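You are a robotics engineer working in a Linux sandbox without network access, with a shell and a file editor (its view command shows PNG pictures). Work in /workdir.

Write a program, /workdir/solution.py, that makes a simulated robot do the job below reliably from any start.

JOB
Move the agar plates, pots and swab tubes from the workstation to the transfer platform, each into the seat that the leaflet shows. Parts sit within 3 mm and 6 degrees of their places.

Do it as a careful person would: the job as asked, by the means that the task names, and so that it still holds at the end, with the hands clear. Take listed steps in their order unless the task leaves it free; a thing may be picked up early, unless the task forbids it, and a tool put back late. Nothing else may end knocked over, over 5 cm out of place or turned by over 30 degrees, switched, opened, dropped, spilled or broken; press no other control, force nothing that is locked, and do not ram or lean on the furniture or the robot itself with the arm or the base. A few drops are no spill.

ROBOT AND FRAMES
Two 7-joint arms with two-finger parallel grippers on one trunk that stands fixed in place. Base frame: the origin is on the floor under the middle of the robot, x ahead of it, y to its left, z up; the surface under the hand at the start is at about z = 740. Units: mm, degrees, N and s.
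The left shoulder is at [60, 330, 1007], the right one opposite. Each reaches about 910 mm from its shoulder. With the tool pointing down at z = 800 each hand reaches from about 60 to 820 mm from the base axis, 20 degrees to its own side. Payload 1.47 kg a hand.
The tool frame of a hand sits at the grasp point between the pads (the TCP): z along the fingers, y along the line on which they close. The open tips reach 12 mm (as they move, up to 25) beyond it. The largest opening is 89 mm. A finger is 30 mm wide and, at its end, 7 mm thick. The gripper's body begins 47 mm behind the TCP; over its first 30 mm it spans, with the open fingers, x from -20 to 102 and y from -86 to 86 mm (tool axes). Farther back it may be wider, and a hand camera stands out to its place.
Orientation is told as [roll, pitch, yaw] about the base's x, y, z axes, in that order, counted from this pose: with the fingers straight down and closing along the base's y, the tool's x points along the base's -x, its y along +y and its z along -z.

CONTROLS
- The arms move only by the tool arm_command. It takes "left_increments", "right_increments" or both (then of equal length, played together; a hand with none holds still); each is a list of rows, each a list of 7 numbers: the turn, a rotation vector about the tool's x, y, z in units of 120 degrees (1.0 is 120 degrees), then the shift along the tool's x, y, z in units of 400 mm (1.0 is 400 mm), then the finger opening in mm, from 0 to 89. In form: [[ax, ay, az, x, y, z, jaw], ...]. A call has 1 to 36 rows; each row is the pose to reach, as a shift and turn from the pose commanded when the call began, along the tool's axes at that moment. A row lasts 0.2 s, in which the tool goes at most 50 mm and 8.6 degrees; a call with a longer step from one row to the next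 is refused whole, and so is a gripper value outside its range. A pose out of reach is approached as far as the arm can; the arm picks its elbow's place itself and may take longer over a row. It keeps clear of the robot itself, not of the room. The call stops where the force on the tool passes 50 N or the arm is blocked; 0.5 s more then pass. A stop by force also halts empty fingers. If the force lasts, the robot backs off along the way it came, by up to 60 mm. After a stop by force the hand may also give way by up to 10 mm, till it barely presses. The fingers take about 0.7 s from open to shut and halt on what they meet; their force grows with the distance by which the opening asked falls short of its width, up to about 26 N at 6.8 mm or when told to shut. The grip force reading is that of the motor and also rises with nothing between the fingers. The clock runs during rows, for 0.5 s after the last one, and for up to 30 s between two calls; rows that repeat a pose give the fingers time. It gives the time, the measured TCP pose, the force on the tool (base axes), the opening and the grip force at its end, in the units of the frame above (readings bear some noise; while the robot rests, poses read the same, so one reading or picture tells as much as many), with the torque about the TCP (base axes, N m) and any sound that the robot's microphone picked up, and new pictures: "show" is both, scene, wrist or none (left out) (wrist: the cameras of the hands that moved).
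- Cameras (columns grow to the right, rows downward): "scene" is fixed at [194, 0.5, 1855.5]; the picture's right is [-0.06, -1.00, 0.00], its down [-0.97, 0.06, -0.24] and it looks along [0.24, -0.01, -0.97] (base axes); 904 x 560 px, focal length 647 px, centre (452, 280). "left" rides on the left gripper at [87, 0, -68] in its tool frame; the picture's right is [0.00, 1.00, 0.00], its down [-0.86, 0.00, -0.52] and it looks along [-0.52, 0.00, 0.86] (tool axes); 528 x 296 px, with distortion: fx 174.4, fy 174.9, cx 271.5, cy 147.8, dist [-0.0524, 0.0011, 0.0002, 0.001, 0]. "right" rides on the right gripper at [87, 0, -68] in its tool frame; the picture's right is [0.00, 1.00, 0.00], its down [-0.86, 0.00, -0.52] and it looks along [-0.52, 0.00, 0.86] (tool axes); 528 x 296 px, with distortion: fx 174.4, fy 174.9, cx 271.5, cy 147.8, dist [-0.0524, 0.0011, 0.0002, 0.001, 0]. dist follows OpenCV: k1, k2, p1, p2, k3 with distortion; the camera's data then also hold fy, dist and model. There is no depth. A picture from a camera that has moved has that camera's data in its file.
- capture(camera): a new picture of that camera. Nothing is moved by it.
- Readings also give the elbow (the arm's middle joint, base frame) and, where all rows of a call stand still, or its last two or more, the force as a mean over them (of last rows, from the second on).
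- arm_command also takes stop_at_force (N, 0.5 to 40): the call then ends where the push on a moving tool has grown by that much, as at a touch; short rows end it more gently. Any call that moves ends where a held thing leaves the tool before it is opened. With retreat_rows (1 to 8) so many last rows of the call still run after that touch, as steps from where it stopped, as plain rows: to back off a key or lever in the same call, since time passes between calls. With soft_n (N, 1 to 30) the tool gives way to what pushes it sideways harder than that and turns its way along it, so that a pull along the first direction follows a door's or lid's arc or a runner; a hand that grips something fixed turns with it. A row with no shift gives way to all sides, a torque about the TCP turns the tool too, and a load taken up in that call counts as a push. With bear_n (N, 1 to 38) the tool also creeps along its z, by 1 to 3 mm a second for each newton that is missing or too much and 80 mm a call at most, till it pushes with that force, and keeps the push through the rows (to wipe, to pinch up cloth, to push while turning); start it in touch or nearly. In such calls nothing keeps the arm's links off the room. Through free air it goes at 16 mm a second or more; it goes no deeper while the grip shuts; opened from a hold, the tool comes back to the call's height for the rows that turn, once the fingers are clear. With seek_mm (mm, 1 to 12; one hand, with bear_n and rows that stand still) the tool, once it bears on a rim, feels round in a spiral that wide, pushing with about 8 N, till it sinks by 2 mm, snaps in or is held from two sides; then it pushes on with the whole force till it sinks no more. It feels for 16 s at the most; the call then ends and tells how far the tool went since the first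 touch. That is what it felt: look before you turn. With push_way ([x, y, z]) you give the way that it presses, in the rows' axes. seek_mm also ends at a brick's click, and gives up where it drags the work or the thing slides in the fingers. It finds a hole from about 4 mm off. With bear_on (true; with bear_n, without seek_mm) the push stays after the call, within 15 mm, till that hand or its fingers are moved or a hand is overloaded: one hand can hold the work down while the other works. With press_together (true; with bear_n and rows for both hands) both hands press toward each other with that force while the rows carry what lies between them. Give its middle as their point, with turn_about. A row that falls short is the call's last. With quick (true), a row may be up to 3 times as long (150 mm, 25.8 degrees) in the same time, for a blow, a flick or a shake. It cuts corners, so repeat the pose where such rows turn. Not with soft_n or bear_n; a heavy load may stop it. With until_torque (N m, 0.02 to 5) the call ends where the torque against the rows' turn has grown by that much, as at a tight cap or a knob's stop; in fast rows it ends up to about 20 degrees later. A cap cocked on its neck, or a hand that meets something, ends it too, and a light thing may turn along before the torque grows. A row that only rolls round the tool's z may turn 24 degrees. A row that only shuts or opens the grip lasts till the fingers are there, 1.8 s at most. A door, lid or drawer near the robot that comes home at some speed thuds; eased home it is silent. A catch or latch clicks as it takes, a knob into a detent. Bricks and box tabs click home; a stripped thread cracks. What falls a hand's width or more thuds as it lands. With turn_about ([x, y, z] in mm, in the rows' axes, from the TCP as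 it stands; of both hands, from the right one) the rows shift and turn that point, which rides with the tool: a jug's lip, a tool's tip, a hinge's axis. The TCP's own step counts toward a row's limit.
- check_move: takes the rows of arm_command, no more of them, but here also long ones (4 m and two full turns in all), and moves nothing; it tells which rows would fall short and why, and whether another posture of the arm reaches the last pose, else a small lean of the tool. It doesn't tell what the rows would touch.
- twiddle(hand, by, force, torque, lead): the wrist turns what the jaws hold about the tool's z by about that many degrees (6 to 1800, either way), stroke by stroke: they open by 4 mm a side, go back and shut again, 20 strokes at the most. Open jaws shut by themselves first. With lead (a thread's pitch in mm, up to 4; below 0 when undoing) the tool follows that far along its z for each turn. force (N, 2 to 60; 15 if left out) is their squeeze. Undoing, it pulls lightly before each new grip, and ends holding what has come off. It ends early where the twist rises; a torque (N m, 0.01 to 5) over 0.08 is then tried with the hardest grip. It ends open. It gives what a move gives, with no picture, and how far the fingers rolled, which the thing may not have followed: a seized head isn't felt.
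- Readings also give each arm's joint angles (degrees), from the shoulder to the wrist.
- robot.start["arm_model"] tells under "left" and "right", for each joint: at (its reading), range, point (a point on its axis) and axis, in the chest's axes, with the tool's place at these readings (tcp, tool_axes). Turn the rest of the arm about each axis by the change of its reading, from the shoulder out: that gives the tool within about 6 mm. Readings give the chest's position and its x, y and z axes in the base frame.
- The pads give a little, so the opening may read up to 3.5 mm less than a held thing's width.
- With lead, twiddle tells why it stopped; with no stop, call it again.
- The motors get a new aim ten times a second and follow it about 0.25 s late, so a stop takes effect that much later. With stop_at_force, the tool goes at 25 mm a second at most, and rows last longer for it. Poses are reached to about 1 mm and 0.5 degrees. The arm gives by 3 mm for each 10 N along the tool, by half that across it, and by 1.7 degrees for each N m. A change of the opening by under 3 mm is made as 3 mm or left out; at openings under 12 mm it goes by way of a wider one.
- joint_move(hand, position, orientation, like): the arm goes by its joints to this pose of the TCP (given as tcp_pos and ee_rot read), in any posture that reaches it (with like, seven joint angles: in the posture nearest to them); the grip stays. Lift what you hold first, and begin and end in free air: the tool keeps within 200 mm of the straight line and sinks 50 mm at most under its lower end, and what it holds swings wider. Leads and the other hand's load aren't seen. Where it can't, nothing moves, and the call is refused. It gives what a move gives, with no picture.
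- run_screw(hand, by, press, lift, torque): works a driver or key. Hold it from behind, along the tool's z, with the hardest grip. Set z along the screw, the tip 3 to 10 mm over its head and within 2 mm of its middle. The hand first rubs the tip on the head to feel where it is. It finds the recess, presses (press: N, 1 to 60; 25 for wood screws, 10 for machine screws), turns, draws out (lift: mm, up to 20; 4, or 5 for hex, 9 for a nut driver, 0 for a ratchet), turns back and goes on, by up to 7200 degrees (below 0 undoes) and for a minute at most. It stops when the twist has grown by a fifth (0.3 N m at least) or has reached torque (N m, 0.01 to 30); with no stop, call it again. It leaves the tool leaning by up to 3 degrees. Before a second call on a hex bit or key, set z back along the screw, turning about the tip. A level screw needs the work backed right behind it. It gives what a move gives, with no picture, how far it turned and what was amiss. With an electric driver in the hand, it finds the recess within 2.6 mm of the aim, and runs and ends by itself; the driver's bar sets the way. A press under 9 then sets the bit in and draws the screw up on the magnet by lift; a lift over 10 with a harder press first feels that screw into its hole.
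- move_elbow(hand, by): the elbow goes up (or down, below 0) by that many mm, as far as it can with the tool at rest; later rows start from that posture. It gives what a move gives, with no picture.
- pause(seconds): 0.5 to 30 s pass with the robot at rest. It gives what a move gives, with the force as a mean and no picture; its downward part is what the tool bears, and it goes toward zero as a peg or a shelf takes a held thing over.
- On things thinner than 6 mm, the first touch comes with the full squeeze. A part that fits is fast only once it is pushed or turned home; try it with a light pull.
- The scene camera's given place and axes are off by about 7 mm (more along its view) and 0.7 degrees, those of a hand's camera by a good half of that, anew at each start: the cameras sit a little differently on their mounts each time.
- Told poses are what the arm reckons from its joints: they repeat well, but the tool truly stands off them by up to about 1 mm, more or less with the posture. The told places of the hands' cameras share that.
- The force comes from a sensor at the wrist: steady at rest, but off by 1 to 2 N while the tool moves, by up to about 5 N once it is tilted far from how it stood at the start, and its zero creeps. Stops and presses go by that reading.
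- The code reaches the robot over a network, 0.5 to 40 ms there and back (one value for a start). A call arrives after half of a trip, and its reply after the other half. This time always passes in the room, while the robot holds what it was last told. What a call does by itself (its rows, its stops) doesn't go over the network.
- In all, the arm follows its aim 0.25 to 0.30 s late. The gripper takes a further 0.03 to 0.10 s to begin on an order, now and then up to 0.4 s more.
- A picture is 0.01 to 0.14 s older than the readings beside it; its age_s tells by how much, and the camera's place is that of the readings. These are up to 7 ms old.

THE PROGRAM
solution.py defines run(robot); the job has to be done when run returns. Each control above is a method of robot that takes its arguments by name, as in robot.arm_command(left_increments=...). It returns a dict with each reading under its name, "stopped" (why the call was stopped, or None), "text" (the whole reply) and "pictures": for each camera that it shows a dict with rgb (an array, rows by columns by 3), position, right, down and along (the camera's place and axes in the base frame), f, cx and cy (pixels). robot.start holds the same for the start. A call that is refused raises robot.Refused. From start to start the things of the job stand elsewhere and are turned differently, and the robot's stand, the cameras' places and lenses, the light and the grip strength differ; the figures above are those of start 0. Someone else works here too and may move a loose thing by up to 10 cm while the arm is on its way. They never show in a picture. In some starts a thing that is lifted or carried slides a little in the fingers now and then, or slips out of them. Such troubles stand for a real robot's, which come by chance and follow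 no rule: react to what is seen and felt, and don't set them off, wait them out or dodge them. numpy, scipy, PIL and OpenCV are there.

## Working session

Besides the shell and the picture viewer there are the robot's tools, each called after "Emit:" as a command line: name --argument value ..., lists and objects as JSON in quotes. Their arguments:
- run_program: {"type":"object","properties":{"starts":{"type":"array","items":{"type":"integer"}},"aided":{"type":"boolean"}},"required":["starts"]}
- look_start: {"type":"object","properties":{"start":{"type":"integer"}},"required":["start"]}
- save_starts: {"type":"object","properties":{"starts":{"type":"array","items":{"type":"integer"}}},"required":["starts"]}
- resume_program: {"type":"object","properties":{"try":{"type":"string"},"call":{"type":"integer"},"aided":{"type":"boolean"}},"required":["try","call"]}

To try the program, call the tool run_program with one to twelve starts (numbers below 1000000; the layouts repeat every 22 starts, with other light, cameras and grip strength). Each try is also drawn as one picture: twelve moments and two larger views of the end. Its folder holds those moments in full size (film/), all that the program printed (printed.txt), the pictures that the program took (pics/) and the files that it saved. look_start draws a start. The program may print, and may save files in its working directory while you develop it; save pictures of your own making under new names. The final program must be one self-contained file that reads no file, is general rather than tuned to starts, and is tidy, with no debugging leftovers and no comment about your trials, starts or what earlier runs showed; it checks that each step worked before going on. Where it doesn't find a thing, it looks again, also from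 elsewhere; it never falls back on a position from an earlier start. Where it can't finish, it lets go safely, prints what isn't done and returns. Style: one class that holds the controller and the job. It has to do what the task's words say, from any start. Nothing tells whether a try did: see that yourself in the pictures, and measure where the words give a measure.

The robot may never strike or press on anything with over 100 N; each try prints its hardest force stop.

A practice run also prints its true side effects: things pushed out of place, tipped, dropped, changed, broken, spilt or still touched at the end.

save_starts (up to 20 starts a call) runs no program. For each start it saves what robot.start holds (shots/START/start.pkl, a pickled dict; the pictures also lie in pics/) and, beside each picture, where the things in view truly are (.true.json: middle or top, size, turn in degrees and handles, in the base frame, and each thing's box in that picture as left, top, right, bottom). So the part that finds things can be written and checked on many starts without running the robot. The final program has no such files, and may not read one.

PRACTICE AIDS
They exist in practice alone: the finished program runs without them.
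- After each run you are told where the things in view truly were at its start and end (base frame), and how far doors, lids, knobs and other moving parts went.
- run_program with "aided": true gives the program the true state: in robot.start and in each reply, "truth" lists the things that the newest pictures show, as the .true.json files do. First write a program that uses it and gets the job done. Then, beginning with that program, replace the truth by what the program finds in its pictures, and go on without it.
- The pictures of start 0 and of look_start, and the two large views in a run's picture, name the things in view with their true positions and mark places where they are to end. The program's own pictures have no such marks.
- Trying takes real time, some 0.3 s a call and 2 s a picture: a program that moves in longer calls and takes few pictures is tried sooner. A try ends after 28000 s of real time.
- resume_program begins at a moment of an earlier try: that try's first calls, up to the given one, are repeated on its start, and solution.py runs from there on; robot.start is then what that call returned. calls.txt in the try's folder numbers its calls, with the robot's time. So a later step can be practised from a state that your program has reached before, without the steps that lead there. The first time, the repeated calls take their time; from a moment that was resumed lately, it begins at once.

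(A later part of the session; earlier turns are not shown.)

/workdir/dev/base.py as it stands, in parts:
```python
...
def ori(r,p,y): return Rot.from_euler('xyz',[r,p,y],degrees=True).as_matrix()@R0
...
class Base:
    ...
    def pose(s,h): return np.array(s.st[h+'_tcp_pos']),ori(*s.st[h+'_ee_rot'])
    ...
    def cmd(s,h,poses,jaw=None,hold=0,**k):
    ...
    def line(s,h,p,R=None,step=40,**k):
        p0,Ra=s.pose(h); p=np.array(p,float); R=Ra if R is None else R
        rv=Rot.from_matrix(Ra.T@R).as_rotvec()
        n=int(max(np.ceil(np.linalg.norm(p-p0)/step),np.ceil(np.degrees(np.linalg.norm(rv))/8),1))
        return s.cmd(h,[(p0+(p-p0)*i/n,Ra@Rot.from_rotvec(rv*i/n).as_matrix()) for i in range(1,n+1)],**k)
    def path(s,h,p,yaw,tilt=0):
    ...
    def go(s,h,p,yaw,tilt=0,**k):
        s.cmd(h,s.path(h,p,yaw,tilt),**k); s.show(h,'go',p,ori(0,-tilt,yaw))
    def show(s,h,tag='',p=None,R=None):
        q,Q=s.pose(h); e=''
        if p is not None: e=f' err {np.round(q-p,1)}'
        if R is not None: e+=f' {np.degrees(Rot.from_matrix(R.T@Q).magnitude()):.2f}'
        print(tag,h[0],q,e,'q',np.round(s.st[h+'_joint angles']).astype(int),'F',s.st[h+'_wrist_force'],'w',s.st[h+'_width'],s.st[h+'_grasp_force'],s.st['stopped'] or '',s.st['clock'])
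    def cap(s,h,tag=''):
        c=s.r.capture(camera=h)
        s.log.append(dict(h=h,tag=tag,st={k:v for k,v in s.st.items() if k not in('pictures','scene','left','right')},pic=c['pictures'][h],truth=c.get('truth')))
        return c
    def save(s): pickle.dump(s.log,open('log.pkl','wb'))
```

```bash
cd /workdir; cut -c1-130 runs/005_start0/printed.txt | head -46; cat > dev/mont.py <<'EOF'
import sys,pickle,numpy as np,cv2
def mont(ims,fn,cols=3,scale=1):
    h=max(i.shape[0] for i in ims); w=max(i.shape[1] for i in ims)
    rows=(len(ims)+cols-1)//cols
    W=np.zeros((rows*h,cols*w,3),np.uint8)
    for i,m in enumerate(ims): W[(i//cols)*h:(i//cols)*h+m.shape[0],(i%cols)*w:(i%cols)*w+m.shape[1]]=m
    if scale!=1: W=cv2.resize(W,None,fx=scale,fy=scale,interpolation=cv2.INTER_AREA if scale<1 else cv2.INTER_CUBIC)
    cv2.imwrite(fn,W[...,::-1])
EOF
python3 -c "
import sys; sys.path.insert(0,'dev')
from mont import *
L=pickle.load(open('runs/005_start0/log.pkl','rb'))
mont([l['pic']['rgb'] for l in L if l['h']=='right' and l['tag']==''],'v/a.png')
"
```

```text
go r [ 580.7 -249.9  930.5]  err [0.7 0.1 0.5] 0.22 q [  28   14  -21  107    5   60 -145] F [-0.5, 0.4, 0.1] w 88.8 0.1  2.6
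  held r [ 580.2 -250.2  930.2]  err [ 0.2 -0.2  0.2] q [  28   14  -21  107    5   60 -145] F [-0.3, 0.0, -0.2] w 88.8 0.0  3.8
go r [ 599.8 -349.3  880. ]  err [-0.2  0.7  0. ] 0.41 q [  18   20  -22  108    9   54 -159] F [-0.1, 0.0, 0.3] w 88.8 0.1  4.9
  held r [ 599.4 -349.6  879.8]  err [-0.6  0.4 -0.2] q [  18   20  -22  108    9   54 -159] F [0.1, 0.0, -0.1] w 88.8 0.1  6.0
go r [ 621.1 -171.3  880.3]  err [ 1.1 -1.3  0.3] 0.40 q [  29   27  -16   96    9   58 -159] F [-0.1, -0.6, 0.2] w 88.8 0.2  7.6
  held r [ 620.6 -170.1  880. ]  err [ 0.6 -0.1  0. ] q [  29   27  -16   96    9   58 -159] F [0.0, 0.0, 0.2] w 88.8 0.1  8.8
go r [ 640.4 -260.1  900.6]  err [ 0.4 -0.1  0.6] 0.14 q [ 32  29 -31  94  16  62 -93] F [-0.2, 0.3, -0.2] w 88.8 0.0  11.6
  held r [ 640.4 -260.2  900.8]  err [ 0.4 -0.2  0.8] q [ 32  29 -31  94  16  62 -94] F [-0.2, 0.0, -0.1] w 88.8 0.1  12.7
go r [ 640.2 -161.4  859.7]  err [ 0.2 -1.4 -0.3] 0.25 q [ 38  35 -28  91  18  59 -85] F [-0.3, -0.1, 0.1] w 88.8 0.1  14.7
  held r [ 640.6 -160.2  860.1]  err [ 0.6 -0.2  0.1] q [ 38  35 -28  91  18  59 -85] F [0.3, -0.1, 0.0] w 88.8 0.0  16.6
go r [ 639.2 -398.5  877.4]  err [-0.8  1.5 -2.6] 0.22 q [  19   30  -32   96   18   59 -108] F [0.2, 0.0, -0.3] w 88.8 0.1  19.9
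  held r [ 639.5 -399.8  878.7]  err [-0.5  0.2 -1.3] q [  19   30  -32   96   18   59 -108] F [0.1, 0.1, -0.2] w 88.8 0.0  21.8
go r [ 559.5 -249.6  929.8]  err [-0.5  0.4 -0.2] 0.32 q [ 56  14 -51 112  12  60   0] F [-0.2, 0.3, -0.1] w 88.8 0.1  24.9
  held r [ 559.7 -249.8  929.7]  err [-0.3  0.2 -0.3] q [ 56  14 -51 112  12  60   0] F [0.2, 0.3, -0.1] w 88.8 0.1  26.0
go r [ 580.5 -350.   859.7]  err [ 0.5  0.  -0.3] 0.51 q [ 42  25 -48 113  23  53 -19] F [0.1, 0.1, -0.2] w 88.8 0.1  27.6
  held r [ 580.3 -350.   859.9]  err [ 0.3  0.  -0.1] q [ 42  25 -49 113  23  53 -19] F [0.1, 0.3, -0.1] w 88.8 0.1  28.8
go r [ 580.1 -149.9  859.6]  err [ 0.1  0.1 -0.4] 0.14 q [ 55  28 -41 106  22  54  -6] F [-0.2, 0.2, -0.2] w 88.8 0.0  30.7
  held r [ 580.  -150.2  859.9]  err [ 0.  -0.2 -0.1] q [ 55  28 -41 106  22  54  -6] F [0.2, 0.0, 0.0] w 88.8 0.0  31.9
go r [ 599.7 -249.9  900.8]  err [-0.3  0.1  0.8] 0.14 q [ 65  10 -55 135  11  10   2] F [-0.6, 0.2, -0.2] w 88.8 0.1  33.3
  held r [ 600.7 -249.8  900.8]  err [0.7 0.2 0.8] q [ 65  10 -55 135  11  10   3] F [-0.2, 0.0, 0.0] w 88.8 0.0  34.5
go r [ 599.7 -249.6  900.4]  err [-0.3  0.4  0.4] 0.40 q [ 30  46 -39  68  25  99  -6] F [-0.3, 0.5, 0.8] w 88.8 0.0  36.5
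  held r [ 599.6 -249.9  899.7]  err [-0.4  0.1 -0.3] q [ 30  46 -39  68  25  99  -6] F [-0.2, 0.1, 0.0] w 88.8 0.1  37.7
go r [ 639.7 -260.4  899.9]  err [-0.3 -0.4 -0.1] 0.42 q [ 53  41 -61  93  38  69  74] F [-0.5, 0.0, 0.0] w 88.8 0.2  40.7
  held r [ 639.9 -260.2  900.3]  err [-0.1 -0.2  0.3] q [ 53  41 -61  93  38  69  74] F [-0.2, 0.2, 0.2] w 88.8 0.1  41.9
go r [ 640.5 -399.1  879.5]  err [ 0.5  0.9 -0.5] 0.24 q [ 38  43 -60  93  40  68  59] F [0.2, 0.4, 0.0] w 88.8 0.0  44.0
  held r [ 639.8 -399.6  879.9]  err [-0.2  0.4 -0.1] q [ 39  44 -61  94  41  68  58] F [-0.3, 0.2, 0.1] w 88.8 0.1  45.9
go r [ 640.3 -120.7  879.9]  err [ 0.3 -0.7 -0.1] 0.17 q [ 59  48 -58  84  42  71  87] F [0.5, -0.2, 0.1] w 88.8 0.1  48.1
  held r [ 639.5 -120.4  879.5]  err [-0.5 -0.4 -0.5] q [ 59  48 -58  84  42  71  87] F [-0.2, -0.2, -0.5] w 88.8 0.1  49.3
go r [ 620.3 -249.7  899.8]  err [ 0.3  0.3 -0.2] 0.20 q [ 61  44 -70  97  44  71 111] F [-0.2, 0.0, 0.0] w 88.8 0.0  51.2
  held r [ 620.2 -250.   900. ]  err [0.2 0.  0. ] q [ 61  44 -70  97  44  71 111] F [-0.1, 0.2, 0.2] w 88.8 0.1  52.3
go r [600.8 -79.  850.6]  err [0.8 1.  0.6] 0.21 q [ 58  38 -49 101  62  62  71] F [-0.2, 0.0, 0.0] w 88.8 0.1  54.2
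  held r [600.6 -79.5 850.4]  err [0.6 0.5 0.4] q [ 58  38 -49 101  62  62  71] F [-0.1, 0.3, 0.1] w 88.8 0.0  55.3
go r [ 601.3 -429.8  848.7]  err [ 1.3  0.2 -1.3] 0.50 q [ 37  30 -44 111  -6  45 -89] F [0.0, 0.0, 0.0] w 88.8 0.1  60.5
  held r [ 601.3 -430.3  848.8]  err [ 1.3 -0.3 -1.2] q [ 37  30 -44 111  -6  45 -89] F [0.0, -0.1, -0.2] w 88.8 0.0  61.6
go r [ 449.  -249.7  900. ]  err [-1.   0.3  0. ] 0.44 q [  46  -10  -34  138   -8   51 -132] F [-0.1, 0.4, 0.1] w 88.8 0.1  64.0
go r [ 501.5 -241.3  809.4]  err [1.5 8.7 9.4] 1.74 q [ 44   8 -32 144 -69  16 -72] F [-5.3, 7.8, 16.2] w 88.8 0.1  65.4
  held r [ 501.6 -241.6  809.3]  err [1.6 8.4 9.3] q [ 44   8 -32 144 -69  15 -72] F [-4.8, 7.4, 16.4] w 88.8 0.1  66.5
go r [ 399.3 -255.9  842.1]  err [-0.7 -5.9 -7.9] 2.02 q [ 44 -12 -32 151 -12  42 -67] F [0.1, 0.2, 0.3] w 88.8 0.1  68.9
touch 89 r [ 400.2 -249.9  752.6]  q [ 46   7 -30 154  10  21 -84] F [0.1, -0.3, 0.1] w 88.8 0.1 stopped in row 12 (right hand): t
touch 70 r [ 400.3 -250.   758.9]  q [ 46   5 -31 154   7  22 -82] F [-0.1, 0.5, 0.2] w 70.0 0.2 stopped in row 8 (right hand): th
touch 57 r [ 399.2 -250.3  762. ]  q [ 46   4 -31 154   6  22 -81] F [0.0, 0.1, 0.5] w 57.2 0.0 stopped in row 7 (right hand): the
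touch 42 r [ 400.7 -249.7  764.2]  q [ 46   4 -31 154   5  23 -80] F [0.3, 0.5, 0.6] w 42.0 0.0 stopped in row 6 (right hand): the
touch 28 r [ 400.3 -249.7  765.3]  q [ 46   4 -31 154   5  23 -80] F [0.2, 0.4, 0.3] w 28.0 0.1 stopped in row 5 (right hand): the
touch 15 r [ 399.7 -249.9  765.7]  q [ 45   4 -31 154   4  23 -80] F [-0.2, 0.1, 0.4] w 14.8 0.1 stopped in row 5 (right hand): th
touch 0 r [ 400.  -250.   764.7]  q [ 45   4 -31 154   5  23 -80] F [0.1, 0.0, 0.4] w 0.0 20.4 stopped in row 6 (right hand): the 
go r [ 499.9 -250.3  949.2]  err [-0.1 -0.3 -0.8] 0.14 q [ 39  -4 -28 124  -2  60  12] F [0.1, 0.2, 0.0] w 88.8 0.2  96.6
```

View /workdir/v/a.png

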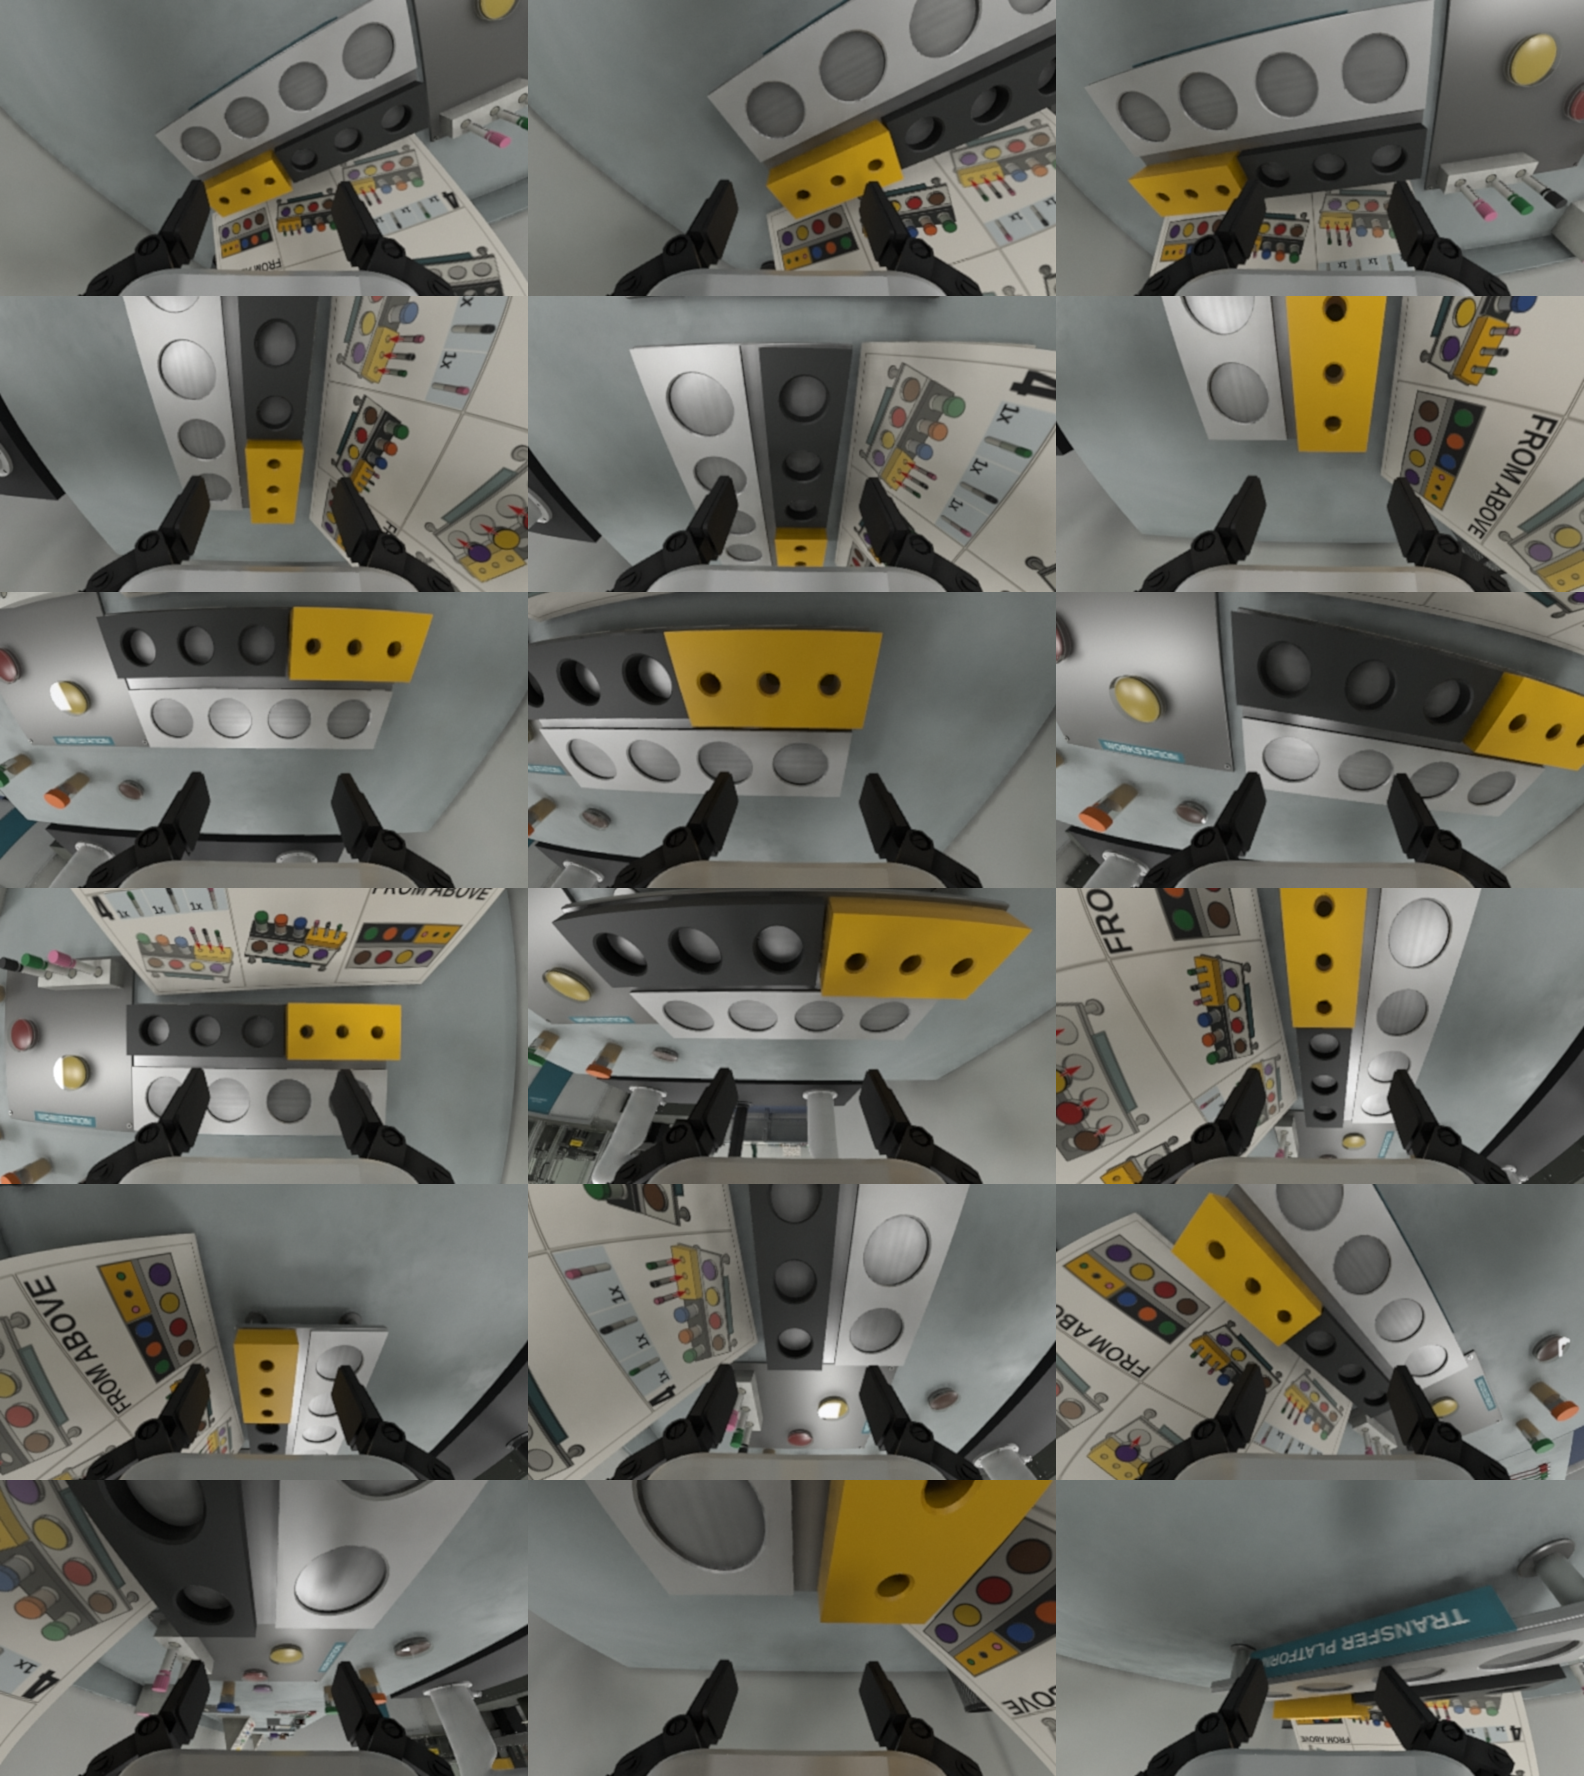

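```bash
cd /workdir; cat > dev/vis.py <<'EOF'
import numpy as np, cv2, pickle
from scipy.spatial.transform import Rotation as Rot
from scipy.ndimage import map_coordinates
from scipy.optimize import least_squares
from mont import mont
def cam(pic,m=np.zeros(6)):
    A=np.array([pic['right'],pic['down'],pic['along']],float).T
    U,_,Vt=np.linalg.svd(A); A=U@Vt
    return np.array(pic['position'])+A@m[:3], A@Rot.from_rotvec(m[3:],degrees=True).as_matrix()
def proj(pic,P,m=np.zeros(6)):
    c,A=cam(pic,m); X=(np.asarray(P,float)-c)@A
    z=np.maximum(X[...,2],1e-3); x=X[...,0]/z; y=X[...,1]/z
    k1,k2,p1,p2,k3=pic.get('dist',np.zeros(5)); r2=np.minimum(x*x+y*y,6); g=1+k1*r2+k2*r2*r2+k3*r2**3
    xd=x*g+2*p1*x*y+p2*(r2+2*x*x); yd=y*g+p1*(r2+2*y*y)+2*p2*x*y
    return np.stack([xd*pic['f']+pic['cx'],yd*pic.get('fy',pic['f'])+pic['cy']],-1)
def ortho(pic,z,x0,x1,y0,y1,s=2,m=np.zeros(6)):
    X,Y=np.meshgrid(np.arange(x1,x0,-1/s),np.arange(y1,y0,-1/s),indexing='ij')
    uv=proj(pic,np.stack([X,Y,np.full_like(X,z)],-1),m).astype(np.float32)
    return cv2.remap(pic['rgb'],uv[...,0],uv[...,1],cv2.INTER_CUBIC)
EOF
python3 -c "
import sys; sys.path.insert(0,'dev')
from vis import *
L=[l for l in pickle.load(open('runs/005_start0/log.pkl','rb')) if l['h']=='right']
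ims=[]
for z in (787,800,815):
  a=[ortho(L[i]['pic'],z,520,740,-460,-60).astype(float) for i in (0,6)]
  im=((a[0]+a[1])/2).astype(np.uint8)
  a=[ortho(L[i]['pic'],z,520,740,-460,-60).astype(float) for i in (3,11)]
  im2=((a[0]+a[1])/2).astype(np.uint8)
  ims+=[im,im2]
mont(ims,'v/a.png',2)
"
```

```text
(no output)
```

View /workdir/v/a.png

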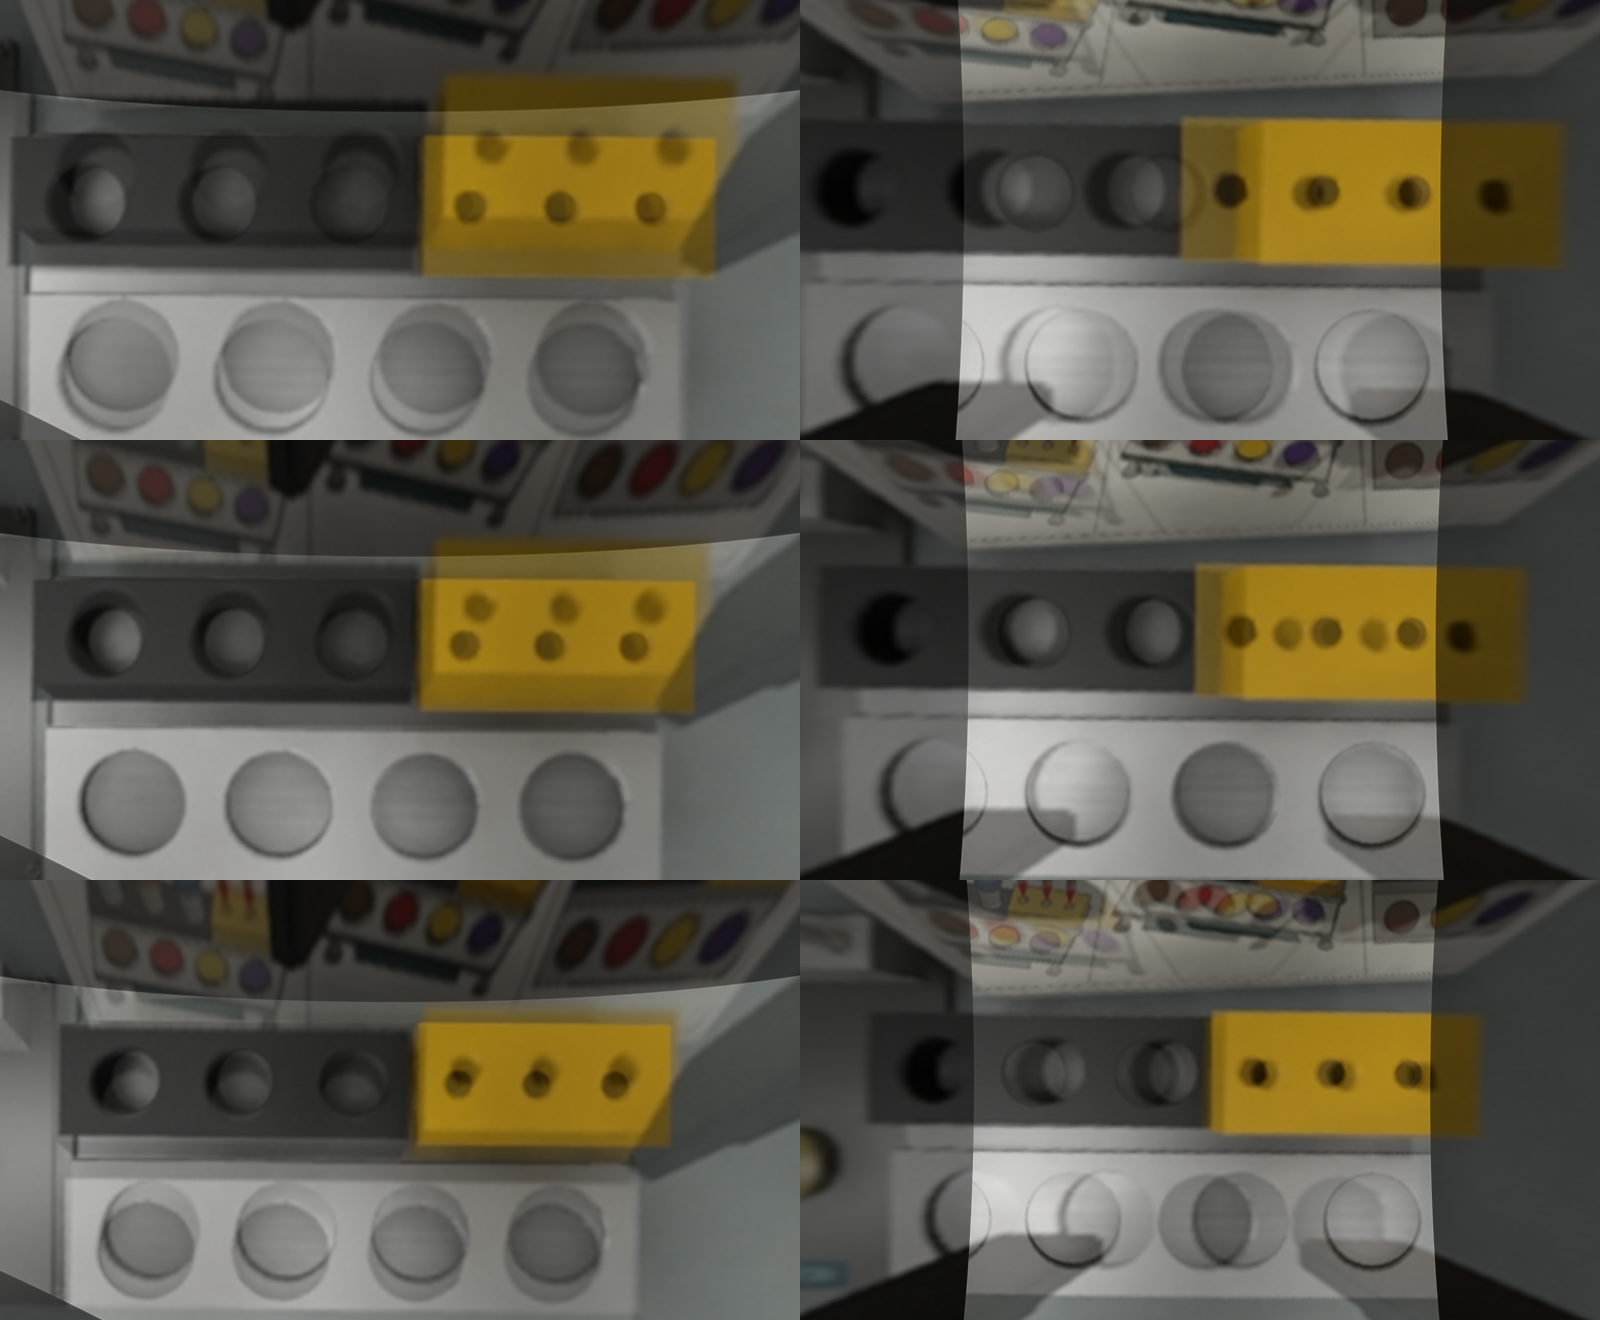

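```bash
cd /workdir; cat > dev/fitplat.py <<'EOF'
import sys; sys.path.insert(0,'/workdir/dev')
from vis import *
L=[l for l in pickle.load(open('runs/005_start0/log.pkl','rb')) if l['h']=='right' and l['tag']=='']
L=L[:15]
names='x y yaw zs zb zy rs rb ry ps pb py ub vb vy  s0 s1 sl sr b0 b1 bl br y0 y1 yl yr'.split()
x0=dict(x=557.5,y=-236,yaw=-0.5,zs=799,zb=808,zy=820,rs=27,rb=17.5,ry=7,ps=73,pb=59,py=38,ub=82,vb=59,vy=-91,s0=-40,s1=39,sl=153,sr=-153,b0=54,b1=110,bl=152,br=-30,y0=54,y1=110,yl=-31,yr=-153)
def curves(v):
    d=dict(zip(names,v)); C=[]
    a=np.linspace(0,2*np.pi,48,endpoint=False)
    def circ(cx,cy,z,r): C.append((np.stack([cx+r*np.cos(a),cy+r*np.sin(a),z+0*a],1),np.stack([-np.sin(a),np.cos(a),0*a],1)))
    def seg(p,q):
        t=np.linspace(.06,.94,24)[:,None]; p=np.array(p);q=np.array(q); C.append((p+(q-p)*t,np.tile((q-p)/np.linalg.norm(q-p),(24,1))))
    def rect(x0,x1,y0,y1,z):
        P=[(x0,y0,z),(x0,y1,z),(x1,y1,z),(x1,y0,z)]
        for i in range(4): seg(P[i],P[(i+1)%4])
    for i in range(4): circ(0,(1.5-i)*d['ps'],d['zs'],d['rs'])
    for i in range(3): circ(d['ub'],d['vb']+(1-i)*d['pb'],d['zb'],d['rb'])
    for i in range(3): circ(d['ub'],d['vy']+(1-i)*d['py'],d['zy'],d['ry'])
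    rect(d['s0'],d['s1'],d['sl'],d['sr'],d['zs']); rect(d['b0'],d['b1'],d['bl'],d['br'],d['zb']); rect(d['y0'],d['y1'],d['yl'],d['yr'],d['zy'])
    R=Rot.from_euler('z',d['yaw'],degrees=True).as_matrix()
    return np.vstack([c[0] for c in C])@R.T+[d['x'],d['y'],0],np.vstack([c[1] for c in C])@R.T,np.concatenate([[i]*len(c[0]) for i,c in enumerate(C)])
hand=np.zeros((296,528),np.uint8)
cv2.fillPoly(hand,[np.array([[70,296],[130,225],[190,172],[218,175],[212,240],[190,262],[360,262],[330,215],[328,178],[356,176],[410,228],[470,296]])],1)
def search(pic,P,T,m,k):
    uv=proj(pic,P,m); t=proj(pic,P+T*.5,m)-uv; t/=np.linalg.norm(t,axis=1,keepdims=True)+1e-9; n=np.stack([-t[:,1],t[:,0]],1)
    c,A=cam(pic,m)
    ok=(uv[:,0]>k+2)&(uv[:,0]<525-k)&(uv[:,1]>k+2)&(uv[:,1]<293-k)&((P-c)@A[:,2]>20)
    ok[ok]&=hand[uv[ok,1].astype(int),uv[ok,0].astype(int)]==0
    s=np.arange(-k-1,k+1.01,.25); S=uv[:,None]+n[:,None]*s[None,:,None]
    im=cv2.GaussianBlur(pic['rgb'].astype(np.float32),(0,0),.6)
    pr=cv2.remap(im,S[...,0].astype(np.float32),S[...,1].astype(np.float32),cv2.INTER_CUBIC)
    g=np.linalg.norm(pr[:,8:]-pr[:,:-8],axis=2); s=s[4:-4]
    j=np.argmax(g*np.exp(-.5*(s/k)**2),1); ok&=(j>0)&(j<len(s)-1)&(g.max(1)>10)
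    j=np.clip(j,1,len(s)-2); i=np.arange(len(j)); den=g[i,j-1]-2*g[i,j]+g[i,j+1]
    off=s[j]+.25*np.clip(.5*(g[i,j-1]-g[i,j+1])/np.minimum(den,-1e-6),-1,1)
    return ok,uv+n*off[:,None],n
v=np.array([x0[n] for n in names]+[0]*6+[0,0],float); N=len(names)
def pp(pic,v): 
    p=dict(pic); p['cx']=pic['cx']+v[N+6]; p['cy']=pic['cy']+v[N+7]; return p
for k in (7,6,5,4,3,3,2,2):
    P,T,I=curves(v[:N]); M=[search(pp(l['pic'],v),P,T,v[N:N+6],k) for l in L]
    def res(v):
        P,T,I=curves(v[:N]); return np.concatenate([((proj(pp(l['pic'],v),P[ok],v[N:N+6])-q[ok])*n[ok]).sum(1) for l,(ok,q,n) in zip(L,M)]+[v[N+6:]*100])
    r=least_squares(res,v,loss='cauchy',f_scale=k/4); v=r.x
print({n:round(float(a),2) for n,a in zip(names,v)},v[N:].round(2),np.median(abs(r.fun)))
ims=[]
P,T,I=curves(v[:N])
for l,(ok,q,n) in zip(L,M):
    e=((proj(pp(l['pic'],v),P[ok],v[N:N+6])-q[ok])*n[ok]).sum(1)
    f=least_squares(lambda d:((proj(pp(l['pic'],v),P[ok]+d,v[N:N+6])-q[ok])*n[ok]).sum(1),np.zeros(3),loss='cauchy',f_scale=.4)
    print(ok.sum(),np.median(abs(e)).round(2),f.x.round(2),np.median(abs(f.fun)).round(2))
    im=cv2.resize(l['pic']['rgb'],None,fx=3,fy=3,interpolation=cv2.INTER_CUBIC)
    for u in proj(pp(l['pic'],v),P[ok],v[N:N+6]): cv2.circle(im,tuple(np.round(u*3+1).astype(int)),1,(255,0,0),-1)
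    ims.append(im)
mont([ims[2][:700],ims[7][:700]],'v/a.png',1)
EOF
python3 dev/fitplat.py
```

```text
{'x': 556.67, 'y': -234.92, 'yaw': 0.11, 'zs': 796.17, 'zb': 806.05, 'zy': 819.63, 'rs': 28.24, 'rb': 18.38, 'ry': 7.04, 'ps': 77.95, 'pb': 62.81, 'py': 39.9, 'ub': 86.76, 'vb': 63.12, 'vy': -95.01, 's0': -44.34, 's1': 40.23, 'sl': 163.4, 'sr': -164.03, 'b0': 56.41, 'b1': 118.59, 'bl': 161.99, 'br': -32.26, 'y0': 55.98, 'y1': 118.29, 'yl': -34.14, 'yr': -162.72} [ 0.46  1.04 -9.89  0.39  0.12 -0.63 -0.   -0.  ] 0.316591220396441
718 0.26 [-0.15 -0.04 -0.02] 0.25
595 0.37 [-0.08 -0.26 -0.13] 0.36
661 0.32 [ 0.11 -0.12  0.28] 0.26
565 0.25 [0.2  0.08 0.09] 0.21
478 0.33 [0.01 0.05 0.46] 0.24
307 0.25 [0.02 0.27 0.42] 0.22
765 0.23 [ 0.17  0.   -0.03] 0.22
657 0.4 [-0.17  0.01 -0.04] 0.37
621 0.4 [-0.17  0.02  0.03] 0.36
632 0.27 [ 0.08 -0.05 -0.41] 0.25
740 0.38 [ 0.08  0.05 -0.03] 0.39
641 0.28 [-0.09 -0.19  0.27] 0.25
481 0.34 [ 0.25  0.35 -0.17] 0.32
318 0.29 [ 0.07  0.23 -0.06] 0.25
612 0.38 [-0.18  0.38 -0.28] 0.28
```

View /workdir/v/a.png

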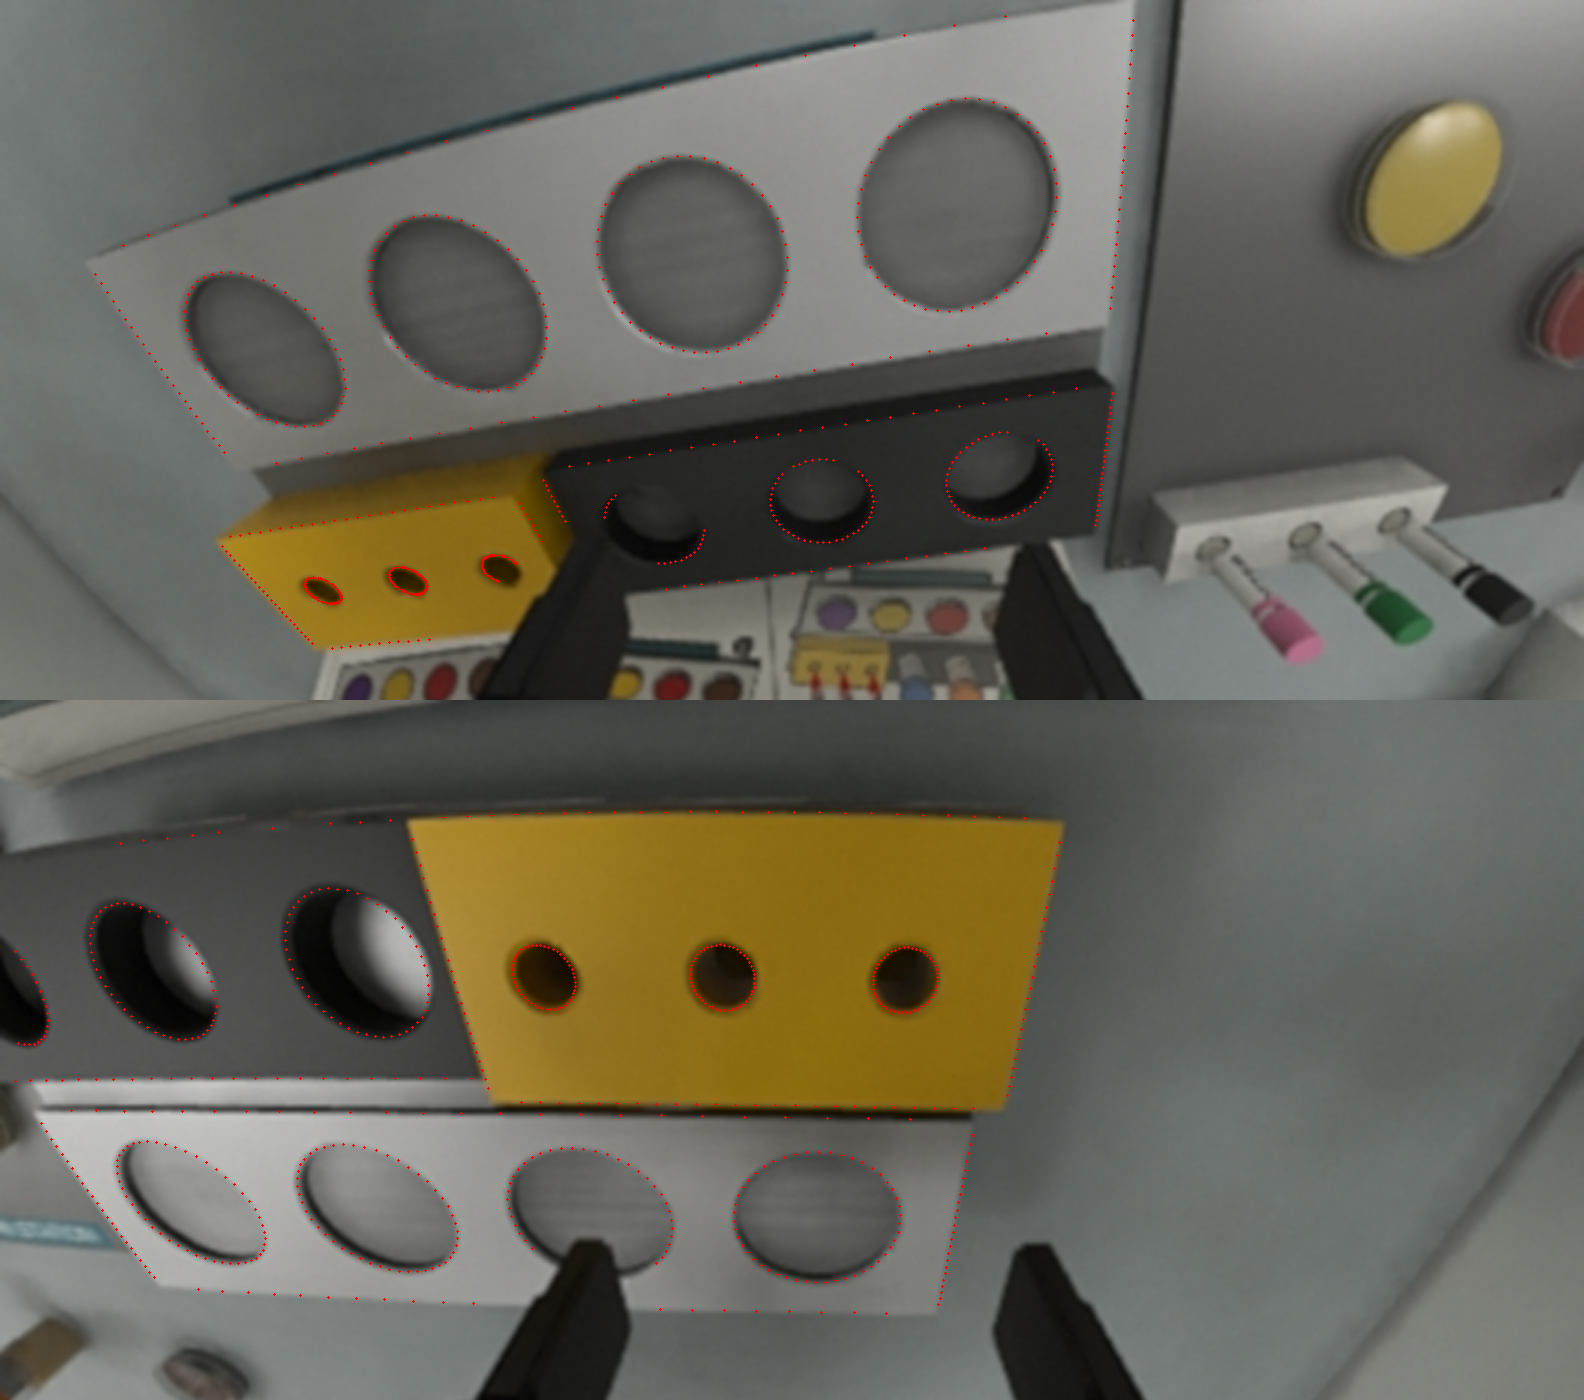

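```bash
cd /workdir; cat > solution.py <<'EOF'
import sys; sys.path.insert(0,'/workdir/dev')
from base import *
def run(robot):
    b=Base(robot); h='right'
    b.go('left',[300,500,1050],120,0)
    def tr(name):
        c=b.cap(h,name); print([ (t['centre'],t['tilt'],t['yaw']) for t in c['truth'] if t['name'].startswith(name)])
    def job(name,p,zg,yaw,t,w,seat,zs,yaw2,views):
        for v,y,tt in views:
            b.go(h,v,y,tt,hold=2); b.cap(h,'view')
        b.go(h,[p[0],p[1],zg+70],yaw,t,jaw=w+22,hold=2); b.cap(h,'pre')
        b.line(h,[p[0],p[1],zg],hold=2); b.cap(h,'open')
        b.cmd(h,[b.pose(h)],jaw=0,hold=2); b.show(h,'grip'); tr(name)
        b.line(h,[p[0],p[1],930]); b.show(h,'lift'); tr(name); b.cap('scene')
        b.go(h,[seat[0],seat[1],930],yaw2,t)
        b.line(h,[seat[0],seat[1],zs+45],ori(0,-t,yaw2),hold=2); b.line(h,[seat[0],seat[1],zs+45],ori(0,-t,yaw2),hold=2); b.show(h,'over'); tr(name)
        b.line(h,[seat[0],seat[1],zs-10],step=3,stop_at_force=5); b.show(h,'down'); tr(name); b.cap('scene')
        b.cmd(h,[b.pose(h)],jaw=w+14,hold=2); b.show(h,'rel'); tr(name)
        b.line(h,[seat[0],seat[1],930]); tr(name)
    job('yellow',[576,70],746+28,-60,0,57,[556.7,-274],790+28,-60,[([450,-50,950],-60,0),([520,0,860],0,20),([530,60,830],-30,0)])
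    job('orange',[394,168],811+0,-60,0,42,[643.5,-172],790+71,-60,[([380,100,900],20,15),([340,60,850],20,15)])
    job('pink',[729,5],831-5,26.6-180,-25,15,[643.7,-290],790+80,4-180,[([600,0,900],-10,20),([660,0,880],-10,10),([660,0,920],-90,0),([680,0,920],-153,-25)])
    b.go(h,[560,-250,930],-90,0,jaw=89); b.cap(h,'view')
    b.go(h,[560,-250,930],-20,0); b.cap(h,'view')
    b.save()
EOF
```

```text
(no output)
```

Emit:
run_program --starts '[0]' --aided true

```text
start 0: the program ran to its end; ended at 88 s after 83 calls; force stops 0; side effects: none; picture: runs/006_start0/film.png
truly, at the start (base frame, mm): brown agar plate middle [366.0, 58.0, 748.0], turned 52.0 degrees; red agar plate middle [636.0, 176.0, 754.0], turned -70.0 degrees; yellow agar plate middle [576.0, 70.0, 754.0], turned 123.0 degrees; purple agar plate middle [626.0, 305.0, 748.0], turned -77.0 degrees; green-capped pot middle [440.0, 297.0, 775.0], turned 116.0 degrees; orange-capped pot middle [394.0, 168.0, 775.0], turned 165.0 degrees; blue-capped pot middle [711.0, 260.0, 775.0], turned 170.0 degrees; pink-capped swab tube middle [729.0, 5.0, 788.0], turned -90.0 degrees; black-capped swab tube middle [729.0, 95.0, 788.0], turned -90.0 degrees; green-capped swab tube middle [729.0, 50.0, 788.0], turned -90.0 degrees
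truly, at the end (base frame, mm): brown agar plate middle [366.0, 58.0, 748.0], turned 52.0 degrees; red agar plate middle [636.0, 176.0, 754.0], turned -70.0 degrees; yellow agar plate middle [557.0, -275.0, 800.0], turned 127.0 degrees; purple agar plate middle [626.0, 305.0, 748.0], turned -77.0 degrees; green-capped pot middle [440.0, 297.0, 775.0], turned 116.0 degrees; orange-capped pot middle [644.0, -172.0, 827.0], turned 164.0 degrees; blue-capped pot middle [711.0, 260.0, 775.0], turned 170.0 degrees; pink-capped swab tube middle [644.0, -290.0, 834.0], turned -113.0 degrees; black-capped swab tube middle [729.0, 95.0, 788.0], turned -90.0 degrees; green-capped swab tube middle [729.0, 50.0, 788.0], turned -90.0 degrees; leaflet middle [807.0, -273.0, 873.0], turned -87.0 degrees
 [  20   29   -6   88    3   63 -107] F [-0.1, 0.3, -0.5] w 40.8 25.6  47.5
[([643.0, -173.0, 870.0], 0, 164.0)]
down r [ 643.6 -171.9  863.8]  q [  20   32   -5   91    3   58 -107] F [0.4, -0.2, 0.0] w 40.8 25.7 stopped in row 18 (right hand): the force on the tool changed by as much as was asked; the commanded pose now lies on the row's line, as far along as the tool got 51.5
[([644.0, -172.0, 828.0], 0, 164.0)]
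rel r [ 643.6 -171.8  863.8]  q [  20   32   -5   91    3   58 -107] F [0.1, -0.3, 0.1] w 55.6 0.1  53.0
[([644.0, -172.0, 827.0], 0, 164.0)]
[([644.0, -172.0, 827.0], 0, 164.0)]
go r [5.992e+02 5.000e-01 9.015e+02]  err [-0.8  0.5  1.5] 0.36 q [  33   26    2   99  -22   44 -121] F [-0.2, 0.0, -0.3] w 55.6 0.1  56.3
go r [6.601e+02 4.000e-01 8.795e+02]  err [ 0.1  0.4 -0.5] 0.22 q [  28   42    4   74  -11   57 -134] F [-0.2, 0.2, -0.2] w 55.6 0.0  57.6
go r [660.3  -1.  920.4]  err [ 0.3 -1.   0.4] 0.30 q [ 31  50  -5  51   4  79 -63] F [0.2, 0.2, -0.4] w 55.6 0.2  60.8
go r [6.800e+02 3.000e-01 9.202e+02]  err [0.  0.3 0.2] 0.30 q [ 43  33 -18  90  15  34  -8] F [-0.2, 0.4, -0.2] w 55.6 0.0  63.6
go r [728.6   5.1 895.6]  err [-0.4  0.1 -0.4] 0.43 q [ 38  44 -16  76  16  37  -9] F [-0.3, 0.4, -0.1] w 36.8 0.1  65.0
grip r [729.    5.2 825.7]  q [ 37  50 -14  78  18  29 -10] F [0.1, 0.2, 0.0] w 14.8 25.8  67.9
[([729.0, 5.0, 789.0], 0, -90.0)]
lift r [729.4   5.4 929.4]  q [ 38  42 -17  73  16  42  -9] F [-0.1, 0.2, -0.2] w 14.8 26.4  69.9
[([729.0, 5.0, 892.0], 0, -90.0)]
go r [ 642.3 -289.5  930. ]  err [-1.4  0.5  0. ] 0.21 q [ 32  11 -28 121  12  25  -8] F [-0.1, 0.2, -0.1] w 14.8 25.4  73.0
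over r [ 643.  -290.7  914.6]  q [ 35  13 -31 122  15  23 -11] F [-0.2, 0.3, -0.2] w 14.8 26.1  76.1
[([643.0, -291.0, 878.0], 0, -113.0)]
down r [ 643.8 -289.1  871.7]  q [ 31  18 -26 123  21  17 -15] F [0.1, 0.3, 0.7] w 14.8 25.5 stopped in row 17 (right hand): the force on the tool changed by as much as was asked; the commanded pose now lies on the row's line, as far along as the tool got 80.0
[([644.0, -290.0, 834.0], 0, -113.0)]
rel r [ 643.8 -289.2  871.7]  q [ 31  18 -26 123  21  17 -15] F [0.1, 0.2, 0.2] w 28.4 0.1  81.5
[([644.0, -290.0, 834.0], 0, -113.0)]
[([644.0, -290.0, 834.0], 0, -113.0)]
go r [ 560.2 -250.6  930.8]  err [ 0.2 -0.6  0.8] 0.55 q [ 26   9 -18 112   4  59 -84] F [-0.2, 0.2, -0.2] w 88.8 0.1  85.4
go r [ 560.  -249.6  929.5]  err [ 0.   0.4 -0.5] 0.42 q [  20    9  -12  112    2   59 -152] F [0.0, 0.5, 0.1] w 88.8 0.1  87.8
```

```bash
cd /workdir; grep -v '^go' runs/006_start0/printed.txt | cut -c1-110 | head -18; python3 -c "
import sys; sys.path.insert(0,'dev')
from mont import *
L=pickle.load(open('runs/006_start0/log.pkl','rb'))
R=[l for l in L if l['h']=='right']
print([(i,l['tag']) for i,l in enumerate(R)])
idx=[1,2,4,6,7,8,10,12,14,17,18,21,23,25,27,29,30,32]
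mont([R[i]['pic']['rgb'] for i in idx],'v/a.png')
"
```

```text
grip r [576.6  70.  774.8]  q [ 41  49  -5  78   4  54 -85] F [0.0, 0.8, 2.6] w 56.8 25.3  15.4
[([576.0, 70.0, 754.0], 0, 123.0)]
lift r [574.7  70.  929.3]  q [ 40  39  -4  68   2  73 -84] F [-0.1, 0.1, -0.5] w 56.4 25.6  16.9
[([575.0, 70.0, 909.0], 0, 127.0)]
over r [ 557.7 -273.6  863.6]  q [  18   13  -12  119    4   48 -116] F [-0.1, 0.0, -0.4] w 56.4 25.9  22.0
[([558.0, -274.0, 843.0], 0, 127.0)]
down r [ 556.7 -274.7  820.6]  q [  20   18  -14  121    7   42 -118] F [0.0, 0.0, 0.2] w 56.4 25.6 stopped in
[([557.0, -275.0, 800.0], 0, 127.0)]
rel r [ 556.7 -274.7  820.6]  q [  20   18  -14  121    7   42 -118] F [-0.1, -0.1, 0.0] w 71.2 0.1  27.5
[([557.0, -275.0, 800.0], 0, 127.0)]
[([557.0, -275.0, 800.0], 0, 127.0)]
grip r [393.8 167.4 811.7]  q [ 53  35   4  95  -3  50 -62] F [0.2, 0.1, -0.1] w 40.8 25.7  39.3
[([394.0, 168.0, 776.0], 0, 165.0)]
lift r [394.  168.9 929.8]  q [ 54  27   3  87  -2  66 -63] F [-0.7, 0.2, -0.1] w 40.8 25.8  40.6
[([394.0, 169.0, 894.0], 0, 165.0)]
over r [ 643.5 -172.6  906.8]  q [  20   29   -6   88    3   63 -107] F [-0.1, 0.3, -0.5] w 40.8 25.6  47.5
[([643.0, -173.0, 870.0], 0, 164.0)]
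down r [ 643.6 -171.9  863.8]  q [  20   32   -5   91    3   58 -107] F [0.4, -0.2, 0.0] w 40.8 25.7 stopped i
[(0, 'view'), (1, 'view'), (2, 'view'), (3, 'pre'), (4, 'open'), (5, 'yellow'), (6, 'yellow'), (7, 'yellow'), (8, 'yellow'), (9, 'yellow'), (10, 'yellow'), (11, 'view'), (12, 'view'), (13, 'pre'), (14, 'open'), (15, 'orange'), (16, 'orange'), (17, 'orange'), (18, 'orange'), (19, 'orange'), (20, 'orange'), (21, 'view'), (22, 'view'), (23, 'view'), (24, 'view'), (25, 'pre'), (26, 'open'), (27, 'pink'), (28, 'pink'), (29, 'pink'), (30, 'pink'), (31, 'pink'), (32, 'pink'), (33, 'view'), (34, 'view')]
```

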